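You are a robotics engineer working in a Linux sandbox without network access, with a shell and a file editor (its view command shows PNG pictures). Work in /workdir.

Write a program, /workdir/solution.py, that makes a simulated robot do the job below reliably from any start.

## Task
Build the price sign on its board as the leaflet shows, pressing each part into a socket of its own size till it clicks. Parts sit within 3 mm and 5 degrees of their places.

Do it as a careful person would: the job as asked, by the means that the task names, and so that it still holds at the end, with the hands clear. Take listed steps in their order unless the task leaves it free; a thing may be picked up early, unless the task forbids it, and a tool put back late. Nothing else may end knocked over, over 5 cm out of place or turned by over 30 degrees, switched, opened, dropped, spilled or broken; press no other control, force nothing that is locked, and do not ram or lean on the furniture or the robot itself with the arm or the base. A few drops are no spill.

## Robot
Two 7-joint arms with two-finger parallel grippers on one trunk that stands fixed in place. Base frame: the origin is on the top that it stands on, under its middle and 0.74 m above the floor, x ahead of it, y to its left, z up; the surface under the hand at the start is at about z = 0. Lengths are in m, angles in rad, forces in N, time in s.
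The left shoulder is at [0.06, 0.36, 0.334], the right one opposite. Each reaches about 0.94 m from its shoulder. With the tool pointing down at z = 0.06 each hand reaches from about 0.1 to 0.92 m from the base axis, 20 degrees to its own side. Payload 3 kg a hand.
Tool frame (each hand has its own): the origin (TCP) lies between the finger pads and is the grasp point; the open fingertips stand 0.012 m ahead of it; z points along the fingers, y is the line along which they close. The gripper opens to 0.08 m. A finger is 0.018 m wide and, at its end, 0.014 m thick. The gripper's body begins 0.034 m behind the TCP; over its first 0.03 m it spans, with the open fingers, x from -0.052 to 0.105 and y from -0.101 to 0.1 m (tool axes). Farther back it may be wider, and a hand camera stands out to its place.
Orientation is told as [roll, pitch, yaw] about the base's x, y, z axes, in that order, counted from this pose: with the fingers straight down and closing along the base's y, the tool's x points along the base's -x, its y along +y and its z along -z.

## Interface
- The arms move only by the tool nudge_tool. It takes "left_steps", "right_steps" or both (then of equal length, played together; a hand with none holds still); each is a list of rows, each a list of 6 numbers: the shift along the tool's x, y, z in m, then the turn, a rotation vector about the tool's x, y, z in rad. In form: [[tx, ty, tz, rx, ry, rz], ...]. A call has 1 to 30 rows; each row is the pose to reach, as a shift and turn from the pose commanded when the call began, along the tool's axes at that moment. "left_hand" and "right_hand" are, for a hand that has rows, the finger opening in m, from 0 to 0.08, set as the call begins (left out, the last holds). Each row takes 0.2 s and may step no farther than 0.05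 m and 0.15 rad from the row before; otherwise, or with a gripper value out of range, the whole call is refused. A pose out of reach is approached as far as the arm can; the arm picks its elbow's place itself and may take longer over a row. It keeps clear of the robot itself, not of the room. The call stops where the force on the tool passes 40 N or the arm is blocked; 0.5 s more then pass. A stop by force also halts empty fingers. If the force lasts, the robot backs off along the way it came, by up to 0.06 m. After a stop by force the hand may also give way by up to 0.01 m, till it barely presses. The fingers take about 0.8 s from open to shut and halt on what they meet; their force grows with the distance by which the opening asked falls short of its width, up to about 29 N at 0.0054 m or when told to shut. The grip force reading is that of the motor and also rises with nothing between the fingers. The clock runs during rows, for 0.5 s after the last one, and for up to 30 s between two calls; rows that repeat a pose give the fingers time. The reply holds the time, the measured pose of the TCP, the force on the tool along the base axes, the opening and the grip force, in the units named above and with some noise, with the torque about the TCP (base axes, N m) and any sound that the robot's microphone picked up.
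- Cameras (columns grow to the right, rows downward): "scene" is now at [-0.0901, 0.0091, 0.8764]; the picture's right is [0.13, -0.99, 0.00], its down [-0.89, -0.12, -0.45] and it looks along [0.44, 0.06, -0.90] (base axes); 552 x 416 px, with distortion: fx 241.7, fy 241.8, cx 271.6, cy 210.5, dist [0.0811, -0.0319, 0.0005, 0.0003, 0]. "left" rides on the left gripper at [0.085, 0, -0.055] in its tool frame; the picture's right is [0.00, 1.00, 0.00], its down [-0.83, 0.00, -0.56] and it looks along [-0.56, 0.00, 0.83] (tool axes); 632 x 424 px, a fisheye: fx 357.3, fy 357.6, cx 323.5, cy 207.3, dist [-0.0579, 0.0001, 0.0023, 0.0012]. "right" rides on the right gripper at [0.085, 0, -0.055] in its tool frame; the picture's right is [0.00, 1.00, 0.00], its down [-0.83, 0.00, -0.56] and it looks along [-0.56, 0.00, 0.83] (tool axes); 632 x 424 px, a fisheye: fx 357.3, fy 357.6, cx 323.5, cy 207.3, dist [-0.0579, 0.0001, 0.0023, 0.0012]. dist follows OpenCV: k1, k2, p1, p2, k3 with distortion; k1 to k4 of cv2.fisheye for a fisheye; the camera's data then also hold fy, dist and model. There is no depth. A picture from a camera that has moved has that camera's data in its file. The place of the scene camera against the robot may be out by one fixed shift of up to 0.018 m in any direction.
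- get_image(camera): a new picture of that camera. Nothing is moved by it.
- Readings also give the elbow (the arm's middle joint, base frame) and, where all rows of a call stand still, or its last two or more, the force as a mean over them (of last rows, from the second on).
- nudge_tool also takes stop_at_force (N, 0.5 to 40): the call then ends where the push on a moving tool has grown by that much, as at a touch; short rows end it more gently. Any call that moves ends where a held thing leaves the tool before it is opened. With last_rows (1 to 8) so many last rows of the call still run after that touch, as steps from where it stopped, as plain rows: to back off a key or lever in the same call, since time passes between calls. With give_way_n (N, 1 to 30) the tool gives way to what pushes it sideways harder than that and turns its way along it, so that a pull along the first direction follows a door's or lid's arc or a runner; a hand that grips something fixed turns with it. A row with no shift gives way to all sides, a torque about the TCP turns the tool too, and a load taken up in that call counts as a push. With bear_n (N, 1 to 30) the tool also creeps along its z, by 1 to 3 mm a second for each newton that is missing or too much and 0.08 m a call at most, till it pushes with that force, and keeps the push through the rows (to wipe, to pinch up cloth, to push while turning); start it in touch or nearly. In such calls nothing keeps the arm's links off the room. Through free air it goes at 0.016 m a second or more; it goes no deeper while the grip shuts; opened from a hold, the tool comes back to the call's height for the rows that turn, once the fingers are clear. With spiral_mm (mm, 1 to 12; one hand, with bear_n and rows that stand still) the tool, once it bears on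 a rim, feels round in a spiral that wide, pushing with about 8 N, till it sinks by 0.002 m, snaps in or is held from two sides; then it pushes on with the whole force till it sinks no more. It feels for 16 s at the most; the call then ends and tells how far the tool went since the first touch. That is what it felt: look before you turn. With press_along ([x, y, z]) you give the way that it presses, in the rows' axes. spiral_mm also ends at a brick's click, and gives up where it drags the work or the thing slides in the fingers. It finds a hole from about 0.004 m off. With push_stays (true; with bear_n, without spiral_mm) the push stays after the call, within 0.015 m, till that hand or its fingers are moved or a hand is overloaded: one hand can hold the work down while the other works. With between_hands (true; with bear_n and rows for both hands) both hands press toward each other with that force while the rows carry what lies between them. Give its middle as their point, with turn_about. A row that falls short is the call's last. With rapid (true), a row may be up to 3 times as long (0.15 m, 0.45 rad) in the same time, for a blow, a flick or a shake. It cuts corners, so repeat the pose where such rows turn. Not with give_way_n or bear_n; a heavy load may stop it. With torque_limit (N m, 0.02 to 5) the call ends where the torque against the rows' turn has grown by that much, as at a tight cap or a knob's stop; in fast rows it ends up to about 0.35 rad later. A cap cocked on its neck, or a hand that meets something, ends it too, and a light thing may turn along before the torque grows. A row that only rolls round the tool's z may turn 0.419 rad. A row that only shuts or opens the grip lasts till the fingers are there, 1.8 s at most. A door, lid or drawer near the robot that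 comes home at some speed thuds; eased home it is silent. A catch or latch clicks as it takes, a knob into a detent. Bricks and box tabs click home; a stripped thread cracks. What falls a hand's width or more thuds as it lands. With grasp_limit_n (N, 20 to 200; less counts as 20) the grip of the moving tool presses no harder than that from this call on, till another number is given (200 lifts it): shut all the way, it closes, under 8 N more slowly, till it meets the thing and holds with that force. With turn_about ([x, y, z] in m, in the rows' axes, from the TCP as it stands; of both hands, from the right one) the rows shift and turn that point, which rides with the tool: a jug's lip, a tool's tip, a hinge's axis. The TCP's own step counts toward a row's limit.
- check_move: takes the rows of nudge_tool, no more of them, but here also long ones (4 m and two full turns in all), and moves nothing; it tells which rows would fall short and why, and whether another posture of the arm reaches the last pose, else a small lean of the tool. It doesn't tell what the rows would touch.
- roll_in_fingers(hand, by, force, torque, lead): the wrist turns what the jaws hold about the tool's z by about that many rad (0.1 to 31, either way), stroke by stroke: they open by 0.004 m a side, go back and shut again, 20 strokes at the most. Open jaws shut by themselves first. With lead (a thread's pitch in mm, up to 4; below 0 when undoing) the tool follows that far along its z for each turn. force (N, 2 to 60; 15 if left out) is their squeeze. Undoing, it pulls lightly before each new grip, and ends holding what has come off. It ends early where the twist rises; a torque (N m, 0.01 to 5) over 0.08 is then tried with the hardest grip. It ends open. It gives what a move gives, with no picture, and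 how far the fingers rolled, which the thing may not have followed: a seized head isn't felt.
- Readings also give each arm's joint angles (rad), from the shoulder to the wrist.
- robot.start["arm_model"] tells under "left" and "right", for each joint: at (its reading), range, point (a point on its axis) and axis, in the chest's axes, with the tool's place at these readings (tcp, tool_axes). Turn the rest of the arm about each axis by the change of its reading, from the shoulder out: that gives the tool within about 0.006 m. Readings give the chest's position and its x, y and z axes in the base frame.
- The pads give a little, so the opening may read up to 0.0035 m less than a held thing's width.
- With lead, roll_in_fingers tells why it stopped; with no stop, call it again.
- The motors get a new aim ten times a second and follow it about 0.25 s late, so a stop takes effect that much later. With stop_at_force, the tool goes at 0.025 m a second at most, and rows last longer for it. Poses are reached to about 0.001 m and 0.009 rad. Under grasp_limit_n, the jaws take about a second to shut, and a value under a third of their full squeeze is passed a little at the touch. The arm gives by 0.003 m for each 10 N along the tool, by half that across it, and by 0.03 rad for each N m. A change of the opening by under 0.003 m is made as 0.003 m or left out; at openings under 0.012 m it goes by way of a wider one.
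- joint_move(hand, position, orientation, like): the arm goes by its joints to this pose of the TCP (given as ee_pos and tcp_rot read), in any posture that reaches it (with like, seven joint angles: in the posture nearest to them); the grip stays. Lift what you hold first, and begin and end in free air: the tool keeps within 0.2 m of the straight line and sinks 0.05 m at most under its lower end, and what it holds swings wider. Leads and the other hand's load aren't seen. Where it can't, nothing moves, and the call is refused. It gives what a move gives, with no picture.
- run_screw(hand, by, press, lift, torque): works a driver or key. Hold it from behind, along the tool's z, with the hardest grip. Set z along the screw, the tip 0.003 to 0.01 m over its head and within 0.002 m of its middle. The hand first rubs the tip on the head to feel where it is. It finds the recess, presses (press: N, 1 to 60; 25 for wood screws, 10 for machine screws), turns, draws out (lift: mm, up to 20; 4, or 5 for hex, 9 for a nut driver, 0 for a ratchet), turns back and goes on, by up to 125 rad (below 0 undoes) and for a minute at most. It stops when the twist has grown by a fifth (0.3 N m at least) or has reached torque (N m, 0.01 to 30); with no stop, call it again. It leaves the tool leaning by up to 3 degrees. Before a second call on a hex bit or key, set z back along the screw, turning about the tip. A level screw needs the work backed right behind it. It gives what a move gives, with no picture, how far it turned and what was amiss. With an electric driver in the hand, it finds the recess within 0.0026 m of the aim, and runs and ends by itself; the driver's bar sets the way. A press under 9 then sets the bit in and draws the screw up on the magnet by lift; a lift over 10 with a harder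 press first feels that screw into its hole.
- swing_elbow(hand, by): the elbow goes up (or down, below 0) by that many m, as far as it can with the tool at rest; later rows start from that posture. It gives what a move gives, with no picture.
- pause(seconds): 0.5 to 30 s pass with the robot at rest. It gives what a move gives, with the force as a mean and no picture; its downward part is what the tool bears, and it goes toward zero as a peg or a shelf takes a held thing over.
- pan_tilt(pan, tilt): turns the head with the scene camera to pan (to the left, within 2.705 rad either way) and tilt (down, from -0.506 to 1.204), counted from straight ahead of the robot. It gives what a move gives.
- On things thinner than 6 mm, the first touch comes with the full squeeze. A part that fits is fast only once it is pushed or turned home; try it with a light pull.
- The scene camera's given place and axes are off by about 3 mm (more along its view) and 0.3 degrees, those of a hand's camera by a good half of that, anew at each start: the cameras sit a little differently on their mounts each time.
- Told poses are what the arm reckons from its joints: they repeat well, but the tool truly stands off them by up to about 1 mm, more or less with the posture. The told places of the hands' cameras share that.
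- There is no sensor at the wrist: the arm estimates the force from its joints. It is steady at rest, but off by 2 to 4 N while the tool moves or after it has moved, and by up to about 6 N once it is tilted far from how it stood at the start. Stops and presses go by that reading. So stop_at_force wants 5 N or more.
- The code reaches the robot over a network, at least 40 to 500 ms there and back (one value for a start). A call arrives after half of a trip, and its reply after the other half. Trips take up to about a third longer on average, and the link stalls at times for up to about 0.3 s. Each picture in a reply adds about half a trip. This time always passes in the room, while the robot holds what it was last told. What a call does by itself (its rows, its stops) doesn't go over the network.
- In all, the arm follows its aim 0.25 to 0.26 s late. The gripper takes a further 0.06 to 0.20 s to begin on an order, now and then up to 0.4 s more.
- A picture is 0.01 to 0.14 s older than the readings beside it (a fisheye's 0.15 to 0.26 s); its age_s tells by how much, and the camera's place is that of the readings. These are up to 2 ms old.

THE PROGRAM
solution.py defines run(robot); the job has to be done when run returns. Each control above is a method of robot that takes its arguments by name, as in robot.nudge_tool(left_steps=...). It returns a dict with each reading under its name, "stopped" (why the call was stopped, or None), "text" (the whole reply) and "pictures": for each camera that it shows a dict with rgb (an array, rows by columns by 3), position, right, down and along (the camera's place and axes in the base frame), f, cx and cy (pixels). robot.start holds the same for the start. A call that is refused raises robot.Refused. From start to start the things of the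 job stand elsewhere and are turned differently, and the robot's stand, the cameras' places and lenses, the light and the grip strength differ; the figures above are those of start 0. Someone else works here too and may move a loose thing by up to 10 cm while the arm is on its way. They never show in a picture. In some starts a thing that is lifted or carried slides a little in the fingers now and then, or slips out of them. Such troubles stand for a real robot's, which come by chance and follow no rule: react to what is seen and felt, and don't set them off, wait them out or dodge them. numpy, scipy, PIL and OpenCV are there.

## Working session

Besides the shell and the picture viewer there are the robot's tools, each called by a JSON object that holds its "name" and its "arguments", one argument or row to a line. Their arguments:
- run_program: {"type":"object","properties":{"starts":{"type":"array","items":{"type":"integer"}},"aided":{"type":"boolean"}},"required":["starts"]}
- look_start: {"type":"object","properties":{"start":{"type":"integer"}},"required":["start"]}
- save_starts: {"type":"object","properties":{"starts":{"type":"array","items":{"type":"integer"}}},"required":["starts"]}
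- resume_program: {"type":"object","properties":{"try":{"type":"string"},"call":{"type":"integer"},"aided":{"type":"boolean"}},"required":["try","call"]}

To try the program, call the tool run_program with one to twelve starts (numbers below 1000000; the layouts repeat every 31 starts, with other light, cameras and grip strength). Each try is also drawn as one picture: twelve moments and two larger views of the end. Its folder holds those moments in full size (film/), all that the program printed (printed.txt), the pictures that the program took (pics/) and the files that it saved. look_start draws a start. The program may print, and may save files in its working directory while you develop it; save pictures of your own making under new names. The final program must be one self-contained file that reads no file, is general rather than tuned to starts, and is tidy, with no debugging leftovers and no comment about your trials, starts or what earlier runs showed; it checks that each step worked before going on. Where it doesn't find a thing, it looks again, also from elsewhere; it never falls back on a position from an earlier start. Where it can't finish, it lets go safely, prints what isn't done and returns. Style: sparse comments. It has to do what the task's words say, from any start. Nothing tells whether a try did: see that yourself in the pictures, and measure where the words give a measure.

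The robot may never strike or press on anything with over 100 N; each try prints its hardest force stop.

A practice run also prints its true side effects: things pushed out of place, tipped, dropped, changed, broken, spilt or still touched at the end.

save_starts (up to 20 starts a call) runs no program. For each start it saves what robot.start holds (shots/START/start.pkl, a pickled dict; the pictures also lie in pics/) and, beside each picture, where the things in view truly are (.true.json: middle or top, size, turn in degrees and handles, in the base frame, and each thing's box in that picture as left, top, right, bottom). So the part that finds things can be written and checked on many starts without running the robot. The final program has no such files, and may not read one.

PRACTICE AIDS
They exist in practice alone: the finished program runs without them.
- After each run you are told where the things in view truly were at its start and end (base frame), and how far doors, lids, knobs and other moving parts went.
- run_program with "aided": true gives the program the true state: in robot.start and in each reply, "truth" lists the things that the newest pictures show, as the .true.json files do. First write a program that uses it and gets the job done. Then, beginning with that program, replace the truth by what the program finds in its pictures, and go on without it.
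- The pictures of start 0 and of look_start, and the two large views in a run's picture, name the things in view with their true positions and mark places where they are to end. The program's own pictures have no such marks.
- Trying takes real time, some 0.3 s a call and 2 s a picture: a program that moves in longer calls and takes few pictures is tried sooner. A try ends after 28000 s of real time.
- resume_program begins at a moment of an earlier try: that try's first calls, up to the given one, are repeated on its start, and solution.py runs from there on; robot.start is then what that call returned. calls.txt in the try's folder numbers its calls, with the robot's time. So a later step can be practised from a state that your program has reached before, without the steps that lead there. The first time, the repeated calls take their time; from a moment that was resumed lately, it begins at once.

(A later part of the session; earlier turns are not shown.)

```bash
cd /workdir && ls -la . src dev && wc -l src/*.py && cat src/a_head.py src/b_shape.py src/c_cam.py
```

```text
.:
total 72
drwxr-xr-x  8 agent agent  4096 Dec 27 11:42 .
drwxr-xr-x 22 root  root   4096 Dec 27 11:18 ..
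drwxr-xr-x  2 agent agent  4096 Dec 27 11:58 dev
drwxr-xr-x  2 agent agent  4096 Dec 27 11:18 pics
drwxr-xr-x 10 agent agent  4096 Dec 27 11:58 runs
drwxr-xr-x 33 agent agent  4096 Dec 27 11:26 shots
-rw-r--r--  1 agent agent 38577 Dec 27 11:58 solution.py
drwxr-xr-x  2 agent agent  4096 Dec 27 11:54 src
drwxr-xr-x  3 agent agent  4096 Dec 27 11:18 start0

dev:
total 9736
drwxr-xr-x 2 agent agent    4096 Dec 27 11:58 .
drwxr-xr-x 8 agent agent    4096 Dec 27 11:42 ..
-rw-r--r-- 1 agent agent    1197 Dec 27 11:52 balls.py
-rw-r--r-- 1 agent agent    2206 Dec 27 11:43 board0.py
-rw-r--r-- 1 agent agent    2370 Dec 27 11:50 board1.py
-rwxr-xr-x 1 agent agent      55 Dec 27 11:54 build.sh
-rw-r--r-- 1 agent agent    1153 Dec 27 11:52 common.py
-rw-r--r-- 1 agent agent    4114 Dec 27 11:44 dims.py
-rw-r--r-- 1 agent agent    1542 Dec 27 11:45 dims2.py
-rw-r--r-- 1 agent agent    1161 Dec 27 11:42 fing.py
-rw-r--r-- 1 agent agent    1930 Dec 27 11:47 fing2.py
-rw-r--r-- 1 agent agent     948 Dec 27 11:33 geo.py
-rw-r--r-- 1 agent agent    1090 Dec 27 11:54 hand0.py
-rw-r--r-- 1 agent agent    1109 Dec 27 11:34 kin0.py
-rw-r--r-- 1 agent agent    2695 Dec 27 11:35 kin1.py
-rw-r--r-- 1 agent agent    1362 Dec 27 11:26 lib0.py
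-rw-r--r-- 1 agent agent    1413 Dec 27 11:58 logged.py
-rw-r--r-- 1 agent agent 2229766 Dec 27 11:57 m0.png
-rw-r--r-- 1 agent agent 2269457 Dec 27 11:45 m1.png
-rw-r--r-- 1 agent agent 2972934 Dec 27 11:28 m2.png
-rw-r--r-- 1 agent agent 2394752 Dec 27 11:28 m3.png
-rw-r--r-- 1 agent agent     872 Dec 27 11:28 mont.py
-rw-r--r-- 1 agent agent     771 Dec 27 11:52 ortho.py
-rw-r--r-- 1 agent agent    7086 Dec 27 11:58 probe1.py
-rw-r--r-- 1 agent agent     694 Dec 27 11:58 t.py

src:
total 48
drwxr-xr-x 2 agent agent 4096 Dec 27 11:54 .
drwxr-xr-x 8 agent agent 4096 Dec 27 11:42 ..
-rw-r--r-- 1 agent agent 1375 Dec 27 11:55 a_head.py
-rw-r--r-- 1 agent agent 2498 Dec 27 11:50 b_shape.py
-rw-r--r-- 1 agent agent 6449 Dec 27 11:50 c_cam.py
-rw-r--r-- 1 agent agent 3773 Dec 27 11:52 d_things.py
-rw-r--r-- 1 agent agent 5826 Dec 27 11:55 e_arm.py
-rw-r--r-- 1 agent agent 6142 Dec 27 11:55 f_plan.py
-rw-r--r-- 1 agent agent 4015 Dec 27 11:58 g_hand.py
   67 src/a_head.py
   60 src/b_shape.py
  132 src/c_cam.py
   71 src/d_things.py
  111 src/e_arm.py
  137 src/f_plan.py
   95 src/g_hand.py
  673 total
"""Build the price sign: find the parts, turn them upright from hand to hand, press them home."""
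import itertools
from collections import namedtuple

import cv2
import numpy as np
from scipy import ndimage
from scipy.spatial import ConvexHull
from scipy.spatial.distance import cdist
from scipy.spatial.transform import Rotation

MM = 0.001
UP = np.array([0.0, 0.0, 1.0])
DOWN = np.diag([-1.0, 1.0, -1.0])


def unit(v):
    v = np.asarray(v, float)
    return v / (np.linalg.norm(v, axis=-1, keepdims=True) + 1e-12)


def pose(p=(0, 0, 0), R=None):
    T = np.eye(4)
    T[:3, 3] = p
    if R is not None:
        T[:3, :3] = R
    return T


def spin(axis, angle):
    return pose(R=Rotation.from_rotvec(np.eye(3)['xyz'.index(axis)] * angle).as_matrix())


def twist(v):
    return pose(v[:3], Rotation.from_rotvec(v[3:]).as_matrix())


def untwist(T):
    return np.r_[T[:3, 3], Rotation.from_matrix(T[:3, :3]).as_rotvec()]


def inv(T):
    return pose(-T[:3, :3].T @ T[:3, 3], T[:3, :3].T)


def apply(T, P):
    return np.asarray(P) @ T[:3, :3].T + T[:3, 3]


def shifted(T, v):
    return pose(v) @ T


def aimed(p, z, x):
    z = unit(z)
    x = unit(np.asarray(x, float) - z * np.dot(x, z))
    return pose(p, np.c_[x, np.cross(z, x), z])


def heading(T):
    return np.arctan2(T[1, 0], T[0, 0])


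def apart(A, B):
    return np.linalg.norm(A[:2, 3] - B[:2, 3])


# ---------------------------------------------------------------- shapes

class Solid:
    """A convex piece of one colour."""

    def __init__(self, corners, colour):
        self.V, self.colour = np.array(corners, float), colour
        planes = np.unique(ConvexHull(self.V).equations.round(7) + 0.0, axis=0)
        self.N, self.d = planes[:, :3], planes[:, 3]

    def moved(self, T):
        other = object.__new__(Solid)
        other.V, other.colour, other.N = apply(T, self.V), self.colour, self.N @ T[:3, :3].T
        other.d = self.d - other.N @ T[:3, 3]
        return other

    def edges(self):
        on = abs(self.V @ self.N.T + self.d) < 1e-6
        for i, j in itertools.combinations(range(len(self.V)), 2):
            faces = np.flatnonzero(on[i] & on[j])
            if len(faces) == 2:
                yield self.V[i], self.V[j], self.N[faces[0]], self.N[faces[1]]

    def depth(self, eye, rays):
        """Distance along each ray to the solid, infinite for a miss."""
        slope = rays @ self.N.T
        t = -(self.N @ eye + self.d) / np.where(slope == 0, 1e-12, slope)
        near, far = np.where(slope < 0, t, 0).max(1), np.where(slope >= 0, t, np.inf).min(1)
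        return np.where(near < far, near, np.inf)


def box(x, y, z, colour):
    """Sizes in mm; a single number is a length about zero."""
    spans = [(-s / 2, s / 2) if np.isscalar(s) else s for s in (x, y, z)]
    return Solid(np.array(list(itertools.product(*spans))) * MM, colour)


def prism(outline, axis, span, colour):
    """An outline in the two other axes, drawn out along this one. Sizes in mm."""
    return Solid(np.array([np.insert(np.array(p, float), 'xyz'.index(axis), h) for p in outline for h in span]) * MM, colour)


class Shape:
    """Solids with points strung along their edges."""

    def __init__(self, solids, step=1.5 * MM, above=-1.0):
        self.solids, rows, colours = solids, [], []
        for s in solids:
            for a, b, n1, n2 in s.edges():
                n = int(np.linalg.norm(b - a) / step)
                if min(a[2], b[2]) > above and s.colour in SIGNAL:
                    rows += [np.r_[a + (b - a) * (i + 1) / (n + 1), unit(b - a), n1, n2] for i in range(n)]
                    colours += [s.colour] * n
        self.P, self.along, self.n1, self.n2 = np.split(np.array(rows), 4, axis=1)
        self.colour, self.V = np.array(colours), np.vstack([s.V for s in solids])

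    def at(self, T):
        return [s.moved(T) for s in self.solids]


# ---------------------------------------------------------------- pictures

class View:
    """A picture with its camera. Colours are taken relative to the table's."""

    def __init__(self, pic, T=None):
        self.pic, self.rgb = pic, np.asarray(pic['rgb'], np.float32)
        self.size = np.array(self.rgb.shape[1::-1])
        self.T = aimed(pic['position'], pic['along'], pic['right']) if T is None else T
        self.tint = np.array([90, 115, 145], np.float32)
        self.cache = {}

    @property
    def eye(self):
        return self.T[:3, 3]

    def project(self, P):
        q = (np.asarray(P) - self.eye) @ self.T[:3, :3]
        c, k = self.pic, self.pic['dist']
        if c['model'] == 'fisheye':
            r = np.hypot(q[..., 0], q[..., 1]) + 1e-12
            t = np.minimum(np.arctan2(r, q[..., 2]), 1.5)
            g = t * np.polyval([k[3], k[2], k[1], k[0], 1], t * t) / r
            x, y = q[..., 0] * g, q[..., 1] * g
        else:
            x, y = (q[..., i] / np.maximum(q[..., 2], 1e-3) for i in (0, 1))
            r2 = np.minimum(x * x + y * y, 2.5)
            g = np.polyval([k[4], k[1], k[0], 1], r2)
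            x, y = x * g + 2 * k[2] * x * y + k[3] * (r2 + 2 * x * x), y * g + k[2] * (r2 + 2 * y * y) + 2 * k[3] * x * y
        return np.stack([c['f'] * x + c['cx'], c['fy'] * y + c['cy']], -1)

    def rays(self, uv):
        c = self.pic
        K = np.array([[c['f'], 0, c['cx']], [0, c['fy'], c['cy']], [0, 0, 1]])
        undo = cv2.fisheye.undistortPoints if c['model'] == 'fisheye' else cv2.undistortPoints
        xy = undo(np.array(uv, float).reshape(-1, 1, 2), K, np.array(c['dist'], float))[:, 0]
        return unit(np.c_[xy, np.ones(len(xy))]) @ self.T[:3, :3].T

    def ground(self, uv, z=0.0):
        d = self.rays(uv)
        return self.eye + d * ((z - self.eye[2]) / np.minimum(d[:, 2], -1e-3))[:, None]

    def holds(self, uv, margin=2):
        return ((uv > margin) & (uv < self.size - 1 - margin)).all(-1)

    def signal(self, colour):
        """A picture that is high on things of this colour."""
        if colour not in self.cache:
            self.cache[colour] = cv2.GaussianBlur(self.rgb @ (np.float32(SIGNAL[colour]) / self.tint), (0, 0), 0.7)
        return self.cache[colour]


SIGNAL = {'red': (0.8, -0.8, 0), 'green': (-0.8, 1.6, -0.8), 'yellow': (0.2, 0.7, -1), 'blue': (-1.6, 0, 1.0),
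          'black': (-0.2, -0.5, -0.8), 'white': (0.3, 0.3, 0.3), 'pad': (-0.2, -0.5, -0.8)}


def sample(img, uv):
    return ndimage.map_coordinates(img, [uv[..., 1], uv[..., 0]], order=1, mode='nearest')


def first_hit(solids, eye, rays):
    depth = np.array([np.full(len(rays), 9.0)] + [s.depth(eye, rays) for s in solids])
    return depth.min(0), np.array([''] + [s.colour for s in solids])[depth.argmin(0)]


def outline(view, shape, T, others=()):
    """Edge points where the shape is seen against another colour, their outward normals and signals."""
    eye = apply(inv(T), view.eye)
    look = unit(shape.P - eye)
    keep = (look * shape.n1).sum(1) * (look * shape.n2).sum(1) < 0
    keep &= view.holds(view.project(apply(T, shape.P)), 4) & (abs((look * shape.along).sum(1)) < 0.97)
    P, colour = shape.P[keep], shape.colour[keep]
    out = unit(np.cross(look[keep], shape.along[keep]))
    out *= np.sign((out * (shape.n1 + shape.n2)[keep]).sum(1))[:, None]
    far = np.linalg.norm(P - eye, axis=1)
    solids = shape.solids + [s.moved(inv(T)) for s in others]
    depth, inner = first_hit(solids, eye, unit(P - 0.03 * MM * out - eye))
    behind, outer = first_hit(solids, eye, unit(P + out * far[:, None] / 250 - eye))
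    ok = (depth > far - MM) & (inner == colour) & (outer != colour)
    ok &= ~np.isin(outer, ('hand', 'pad', 'metal')) | (behind > far + 5 * MM)
    ok &= ~((colour == 'black') & np.isin(outer, ('pad', 'board')))
    P, out, colour, outer = P[ok], out[ok], colour[ok], outer[ok]
    uv = view.project(apply(T, P))
    along = unit(view.project(apply(T, P + 0.1 * MM * shape.along[keep][ok])) - uv)
    normal = along[:, ::-1] * [1, -1]
    normal *= np.sign((normal * (view.project(apply(T, P + 0.1 * MM * out)) - uv)).sum(1))[:, None]
    flip = (colour == 'black') & np.isin(outer, ('red', 'green', 'yellow'))
    normal[flip] *= -1
    return P, normal, np.where(flip, outer, colour)


def find_edges(view, uv, normal, colour, reach):
    """Offset along each normal of the nearest strong fall in that colour's signal, and its steepness."""
    s = np.arange(-reach - 1.5, reach + 1.6, 0.5)
    profile = np.zeros((len(uv), len(s)))
    for c in set(colour):
        m = colour == c
        profile[m] = sample(view.signal(c), uv[m, None] + s[:, None] * normal[m, None])
    fall, s = (profile[:, :-4] - profile[:, 4:]) / 2, s[2:-2]
    peak = (fall[:, 1:-1] >= fall[:, :-2]) & (fall[:, 1:-1] >= fall[:, 2:])
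    score = fall[:, 1:-1] * peak * np.exp(-0.5 * (s[1:-1] / reach) ** 2)
    i, k = np.arange(len(uv)), score.argmax(1) + 1
    a, b, c = fall[i, k - 1], fall[i, k], fall[i, k + 1]
    return s[k] + 0.25 * np.clip((a - c) / np.minimum(a - 2 * b + c, -1e-9), -1, 1), np.where(score.max(1) > 0, b, 0)


Fit = namedtuple('Fit', 'T score count spread')


def fit(view, shape, T, sigma, others=(), reaches=(8, 5, 3, 2, 2), frame=None):
    """Pull the shape's outline onto the picture's edges. Sigma limits the six motions about the frame's axes."""
    frame = T if frame is None else frame
    sigma, x, local = np.maximum(sigma, 1e-7), np.zeros(6), inv(frame) @ T
    for reach in reaches:
        P, normal, colour = outline(view, shape, T, others)
        if len(P) < 12:
            return Fit(T, 0.0, len(P), sigma)
        uv = view.project(apply(T, P))
        offset, steep = find_edges(view, uv, normal, colour, reach)
        J = np.stack([((view.project(apply(frame @ twist(x + e) @ local, P)) - uv) * normal).sum(1) / 1e-5
                      for e in np.eye(6) * 1e-5], 1)
        trust, step = np.clip(steep / 0.04, 0, 1) ** 2, np.zeros(6)
        for scale in (reach, reach / 2, reach / 3, reach / 4):
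            w = trust / (1 + ((offset - J @ step) / scale) ** 2) ** 2
            H = J.T @ (J * w[:, None]) + np.diag(sigma ** -2.0)
            step = np.linalg.solve(H, J.T @ (w * offset) - x / sigma ** 2)
        x = x + step
        T = frame @ twist(x) @ local
    score = np.mean(trust * np.exp(-0.5 * (offset - J @ step) ** 2))
    return Fit(T, score, len(P), np.sqrt(np.diag(np.linalg.inv(H))))
```

```bash
cd /workdir && cat src/d_things.py src/e_arm.py
```

```text
# ---------------------------------------------------------------- the job's things
# A part's frame: origin under its black foot, x along its length, z up as it sits in its socket.

FOOT, RIM, BOARD = 6 * MM, 24 * MM, (240, 195)


class Kind:
    def __init__(self, name, colour, size, foot, sockets, solids, waist=None):
        self.name, self.colour = name, colour
        self.length, self.width, self.height = np.array(size) * MM
        self.foot, self.waist = np.array(foot) * MM, self.width if waist is None else waist * MM
        self.shape = Shape([box(*foot, (0, 6), 'black')] + solids, MM)
        self.sockets = [pose([x * MM, y * MM, -FOOT]) @ spin('z', np.radians(a)) for x, y, a in sockets]
        self.middle = np.array([0, 0, self.height / 2])


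def bar(name, colour, length, width, sockets):
    a, b = length / 2, width / 2
    head = prism([(a, 0), (a - b, b), (b - a, b), (-a, 0), (b - a, -b), (a - b, -b)], 'z', (6, 18), colour)
    return Kind(name, colour, (length, width, 18), (length - width - 2, width - 3), sockets, [head])


def digit(x, y, across, up):
    return ([(x, y + k * up, 0) for k in (-1, 0, 1)],
            [(x + i * across / 2, y + j * up / 2, 90) for i in (-1, 1) for j in (-1, 1)])


LARGE, SMALL = digit(-66, -14, 54, 68), digit(42, -29, 44, 54)
FIN = prism([(-38, 8.5), (-38, 30), (-28, 42), (28, 42), (38, 30), (38, 8.5)], 'y', (-1.5, 1.5), 'black')
# In the leaflet's order; sockets in mm and degrees from the board's middle.
KINDS = [bar('short red bar', 'red', 50, 14, LARGE[0]),
         bar('long red bar', 'red', 64, 14, LARGE[1]),
         bar('short green bar', 'green', 40, 12, SMALL[0]),
         bar('long green bar', 'green', 50, 12, SMALL[1]),
         Kind('blue driver', 'blue', (44, 18, 22), (36, 14), [(101, -27, 90)],
              [box(44, 18, (6, 20), 'blue'), box(34, 13, (20, 22), 'metal')]),
         Kind('yellow dot', 'yellow', (14, 14, 18), (10, 10), [(-8, -82, 0)], [box(14, 14, (6, 18), 'yellow')]),
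         Kind('visor', 'black', (76, 16, 42), (68, 12), [(-66, 84, 0), (42, 55, 0)],
              [box(76, 16, (6, 8.5), 'black'), FIN], waist=3)]


def rim_walls(kind, socket):
    for turn, (a, b) in zip(range(4), itertools.cycle([kind.foot / MM / 2 + 0.3, kind.foot[::-1] / MM / 2 + 0.3])):
        wall = prism([(a, 0), (a + 2, 0), (a + 2, 6), (a + 1.2, 6), (a, 4.8)], 'y', (-b - 2, b + 2), 'white')
        yield wall.moved(socket @ spin('z', turn * np.pi / 2))


# The board's frame lies at the top of its rims.
PLATE = box(*BOARD, (-24, -6), 'board')
RIMS = [wall for kind in KINDS for socket in kind.sockets for wall in rim_walls(kind, socket)]

LENS = aimed([0.085, 0, -0.055], [-0.085, 0, 0.125], [0, 1, 0])
PAD_OUTLINE = np.array([(-9.25, -4.6), (10.0, -4.6), (9.85, 9.27), (-8, 9.27)])
OPEN_PADS = Shape([prism(PAD_OUTLINE * k, 'y', (s * a, s * b), colour) for s in (-1, 1)
                   for k, a, b, colour in ((1, 42.45, 48.65, 'pad'), (1.01, 39.95, 42.95, 'hand'))], 0.7 * MM)
PALM = [prism([(-24, -34), (24, -34), (32, -55), (32, -100), (-32, -100), (-32, -55)], 'y', (-101, 101), 'hand'),
        box((-52, -32), 28, (-66, -34), 'pad')]
STALK = [prism([(92, -38), (106, -59), (84, -74), (70, -53)], 'y', (-16, 16), 'pad'),
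         prism([(30, -92), (30, -80), (76, -58), (80, -70)], 'y', (-7, 7), 'pad')]


def fingers(opening):
    out = []
    for s in (-1, 1):
        for yz, x, colour in (([(0, -4.6), (8.7, -4.6), (8.7, 12), (0, 12)], 9, 'pad'),
                              ([(8.7, -4.6), (15, -4.6), (13.5, 12), (8.7, 12)], 9, 'hand'),
                              ([(6, -4.6), (15, -4.6), (26, -22), (26, -34), (10, -34)], 10.5, 'hand')):
            out.append(prism([(s * (opening / MM / 2 + y), z) for y, z in yz], 'x', (-x, x), colour))
    return out


# ---------------------------------------------------------------- kinematics

DH = ((0, 0.333, 0), (0, 0, -1), (0, 0.316, 1), (0.0825, 0, 1), (-0.0825, 0.384, -1), (0, 0, 1), (0.088, 0, 1))
TOOL = 0.207
# Balls that cover the arm, as (frame, x, y, z, radius); frame 0 is the base, 8 the tool.
BALLS = np.array([
    (0, 0, 0, 0.03, 0.08), (0, 0, 0, 0.1, 0.072), (0, -0.08, 0, 0.03, 0.1),
    (1, 0, 0, -0.17, 0.064), (1, 0, -0.015, -0.11, 0.064), (1, 0, -0.05, -0.05, 0.06), (1, 0, -0.075, 0, 0.062),
    (2, 0, 0, 0, 0.064), (2, 0, 0, 0.075, 0.062), (2, 0, -0.06, 0.045, 0.06), (2, 0, -0.12, 0.01, 0.063),
    (2, 0, -0.18, 0, 0.062), (3, 0, 0, -0.08, 0.06), (3, 0.04, 0.03, -0.04, 0.056), (3, 0.0825, 0.06, 0, 0.058),
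    (4, 0, 0, 0, 0.058), (4, 0, 0, 0.06, 0.058), (4, -0.04, 0.04, 0.03, 0.056), (4, -0.0825, 0.09, 0, 0.062),
    (5, 0, 0, -0.23, 0.062), (5, 0, 0.04, -0.18, 0.054), (5, 0, 0.075, -0.125, 0.04), (5, 0, 0.085, -0.07, 0.04),
    (5, 0, 0.075, 0, 0.06), (6, 0, 0, 0, 0.056), (6, 0.088, 0.035, 0, 0.054), (6, 0.088, -0.015, 0, 0.054),
    (7, 0, 0, 0.075, 0.052), (7, 0, 0.055, 0.082, 0.04),
    *[(8, 0, y, -0.066, 0.042) for y in (-0.072, -0.036, 0, 0.036, 0.072)],
    (8, -0.036, 0, -0.05, 0.026), (8, 0.055, 0, -0.075, 0.02), (8, 0.087, 0, -0.056, 0.027),
    (8, 0, -0.045, -0.02, 0.026), (8, 0, 0.045, -0.02, 0.026), (8, 0, -0.04, 0, 0.02), (8, 0, 0.04, 0, 0.02),
    (8, 0, 0, 0, 0.022)])
FRAME, RADIUS = BALLS[:, 0].astype(int), BALLS[:, 4]
IN_HAND = FRAME == 8
OWN_PAIRS = np.array([(i, j) for i, j in itertools.combinations(range(len(BALLS)), 2)
                      if FRAME[i] <= 2 and FRAME[j] >= 5 and BALLS[j, 3] > -0.15 and BALLS[i, 2] > -0.15
                      or FRAME[i] in (3, 4, 5) and FRAME[j] == 8 and BALLS[i, 2:4].tolist() != [0.075, 0]]).T


def joint_turn(i, q):
    c, s, k = np.cos(q), np.sin(q), DH[i][2]
    R = np.zeros(np.shape(q) + (3, 3))
    R[..., 0, 0], R[..., 0, 1] = c, -s
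    if k == 0:
        R[..., 1, 0], R[..., 1, 1], R[..., 2, 2] = s, c, 1
    else:
        R[..., 2, 0], R[..., 2, 1], R[..., 1, 2] = k * s, k * c, -k
    return R


class Chain:
    """One arm's geometry."""

    def __init__(self, side):
        self.side, self.sign = side, 1 if side == 'left' else -1
        self.base = np.array([0.06, 0.36 * self.sign, 0.001])
        self.low = np.array([-2.862, -1.727, -2.862, -3.036, -2.862, 0.018, -2.862 + self.sign * np.pi / 4])
        self.high = np.array([2.862, 1.727, 2.862, -0.105, 2.862, 3.717, 2.862 + self.sign * np.pi / 4])

    def convert(self, q):
        """From told joint angles to the model's, and back."""
        s = -self.sign
        return np.asarray(q) * [s, 1, s, -1, s, -1, s] + [0, 0, 0, 0, 0, np.pi, 0]

    def frames(self, Q):
        Q = np.atleast_2d(Q)
        P, R = [np.tile(self.base, (len(Q), 1))], [np.tile(np.eye(3), (len(Q), 1, 1))]
        for i, (a, d, _) in enumerate(DH):
            R.append(R[-1] @ joint_turn(i, Q[:, i]))
            P.append(P[-1] + a * R[-2][:, :, 0] + d * R[-1][:, :, 2])
        return np.stack(P + [P[-1] + TOOL * R[-1][:, :, 2]], 1), np.stack(R + [R[-1] * [-1, -1, 1]], 1)

    def tool(self, q):
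        P, R = self.frames(q)
        return pose(P[0, 8], R[0, 8])

    def balls(self, Q):
        P, R = self.frames(Q)
        return P[:, FRAME] + np.einsum('nbij,bj->nbi', R[:, FRAME], BALLS[:, 1:4])

    def margin(self, Q):
        return np.minimum(Q - self.low, self.high - Q).min(-1)

    def solve(self, T, count=90):
        """The postures that reach a tool pose, sampled along the last joint."""
        q7 = np.linspace(self.low[6], self.high[6], count)
        R6 = (T[:3, :3] * [-1, -1, 1]) @ joint_turn(6, q7).transpose(0, 2, 1)
        v = self.base + [0, 0, 0.333] - (T[:3, 3] - TOOL * T[:3, 2] - 0.088 * R6[:, :, 0])
        a, b, bend = np.hypot(0.316, 0.0825), np.hypot(0.384, 0.0825), np.arctan2(0.0825, [0.316, 0.384]).sum()
        v6, out = np.einsum('nji,nj->ni', R6, v), []
        with np.errstate(invalid='ignore', divide='ignore'):
            q4 = np.arccos((a * a + b * b - (v * v).sum(1)) / (2 * a * b)) - np.pi - bend
            wx = 0.0825 - 0.0825 * np.cos(q4) - 0.316 * np.sin(q4)
            wz = -0.384 + 0.0825 * np.sin(q4) - 0.316 * np.cos(q4)
            s5 = np.arcsin(v6[:, 2] / wx)
            for q5 in (s5, np.where(s5 > 0, np.pi, -np.pi) - s5):
                q6 = (np.arctan2(wz, wx * np.cos(q5)) - np.arctan2(v6[:, 1], v6[:, 0]) + 1) % (2 * np.pi) - 1
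                R = R6 @ (joint_turn(3, q4) @ joint_turn(4, q5) @ joint_turn(5, q6)).transpose(0, 2, 1)
                out += [np.c_[np.arctan2(s * R[:, 1, 2], s * R[:, 0, 2]), s * np.arccos(np.clip(R[:, 2, 2], -1, 1)),
                              np.arctan2(s * R[:, 2, 1], -s * R[:, 2, 0]), q4, q5, q6, q7] for s in (1, -1)]
        Q = np.vstack(out)
        return Q[self.margin(Q) > 0]

    def follow(self, Q, T):
        """The postures near these that reach a pose close by; not a number where there is none."""
        for _ in range(5):
            P, R = self.frames(Q)
            axes = R[:, 1:8, :, 2]
            J = np.concatenate([np.cross(axes, P[:, 8:] - P[:, 1:8]), axes], 2)
            miss = np.c_[T[:3, 3] - P[:, 8], np.cross(R[:, 8], T[:3, :3], axis=-2).sum(2) / 2]
            Q = Q + (J @ np.linalg.solve(J.transpose(0, 2, 1) @ J + 1e-4 * np.eye(6), miss[..., None]))[..., 0]
        return np.where(abs(miss).max(1, keepdims=True) < MM, Q, np.nan)


def own_gap(B):
    i, j = OWN_PAIRS
    return (np.linalg.norm(B[:, i] - B[:, j], axis=2) - RADIUS[i] - RADIUS[j]).min(1)


def gaps_between(P, radius, balls):
    """For each set of balls in P, the least gap to these others, given as rows of x, y, z, radius."""
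    d = (cdist(P.reshape(-1, 3), balls[:, :3]) - balls[:, 3]).min(1)
    return (d.reshape(P.shape[:2]) - radius).min(1)
```

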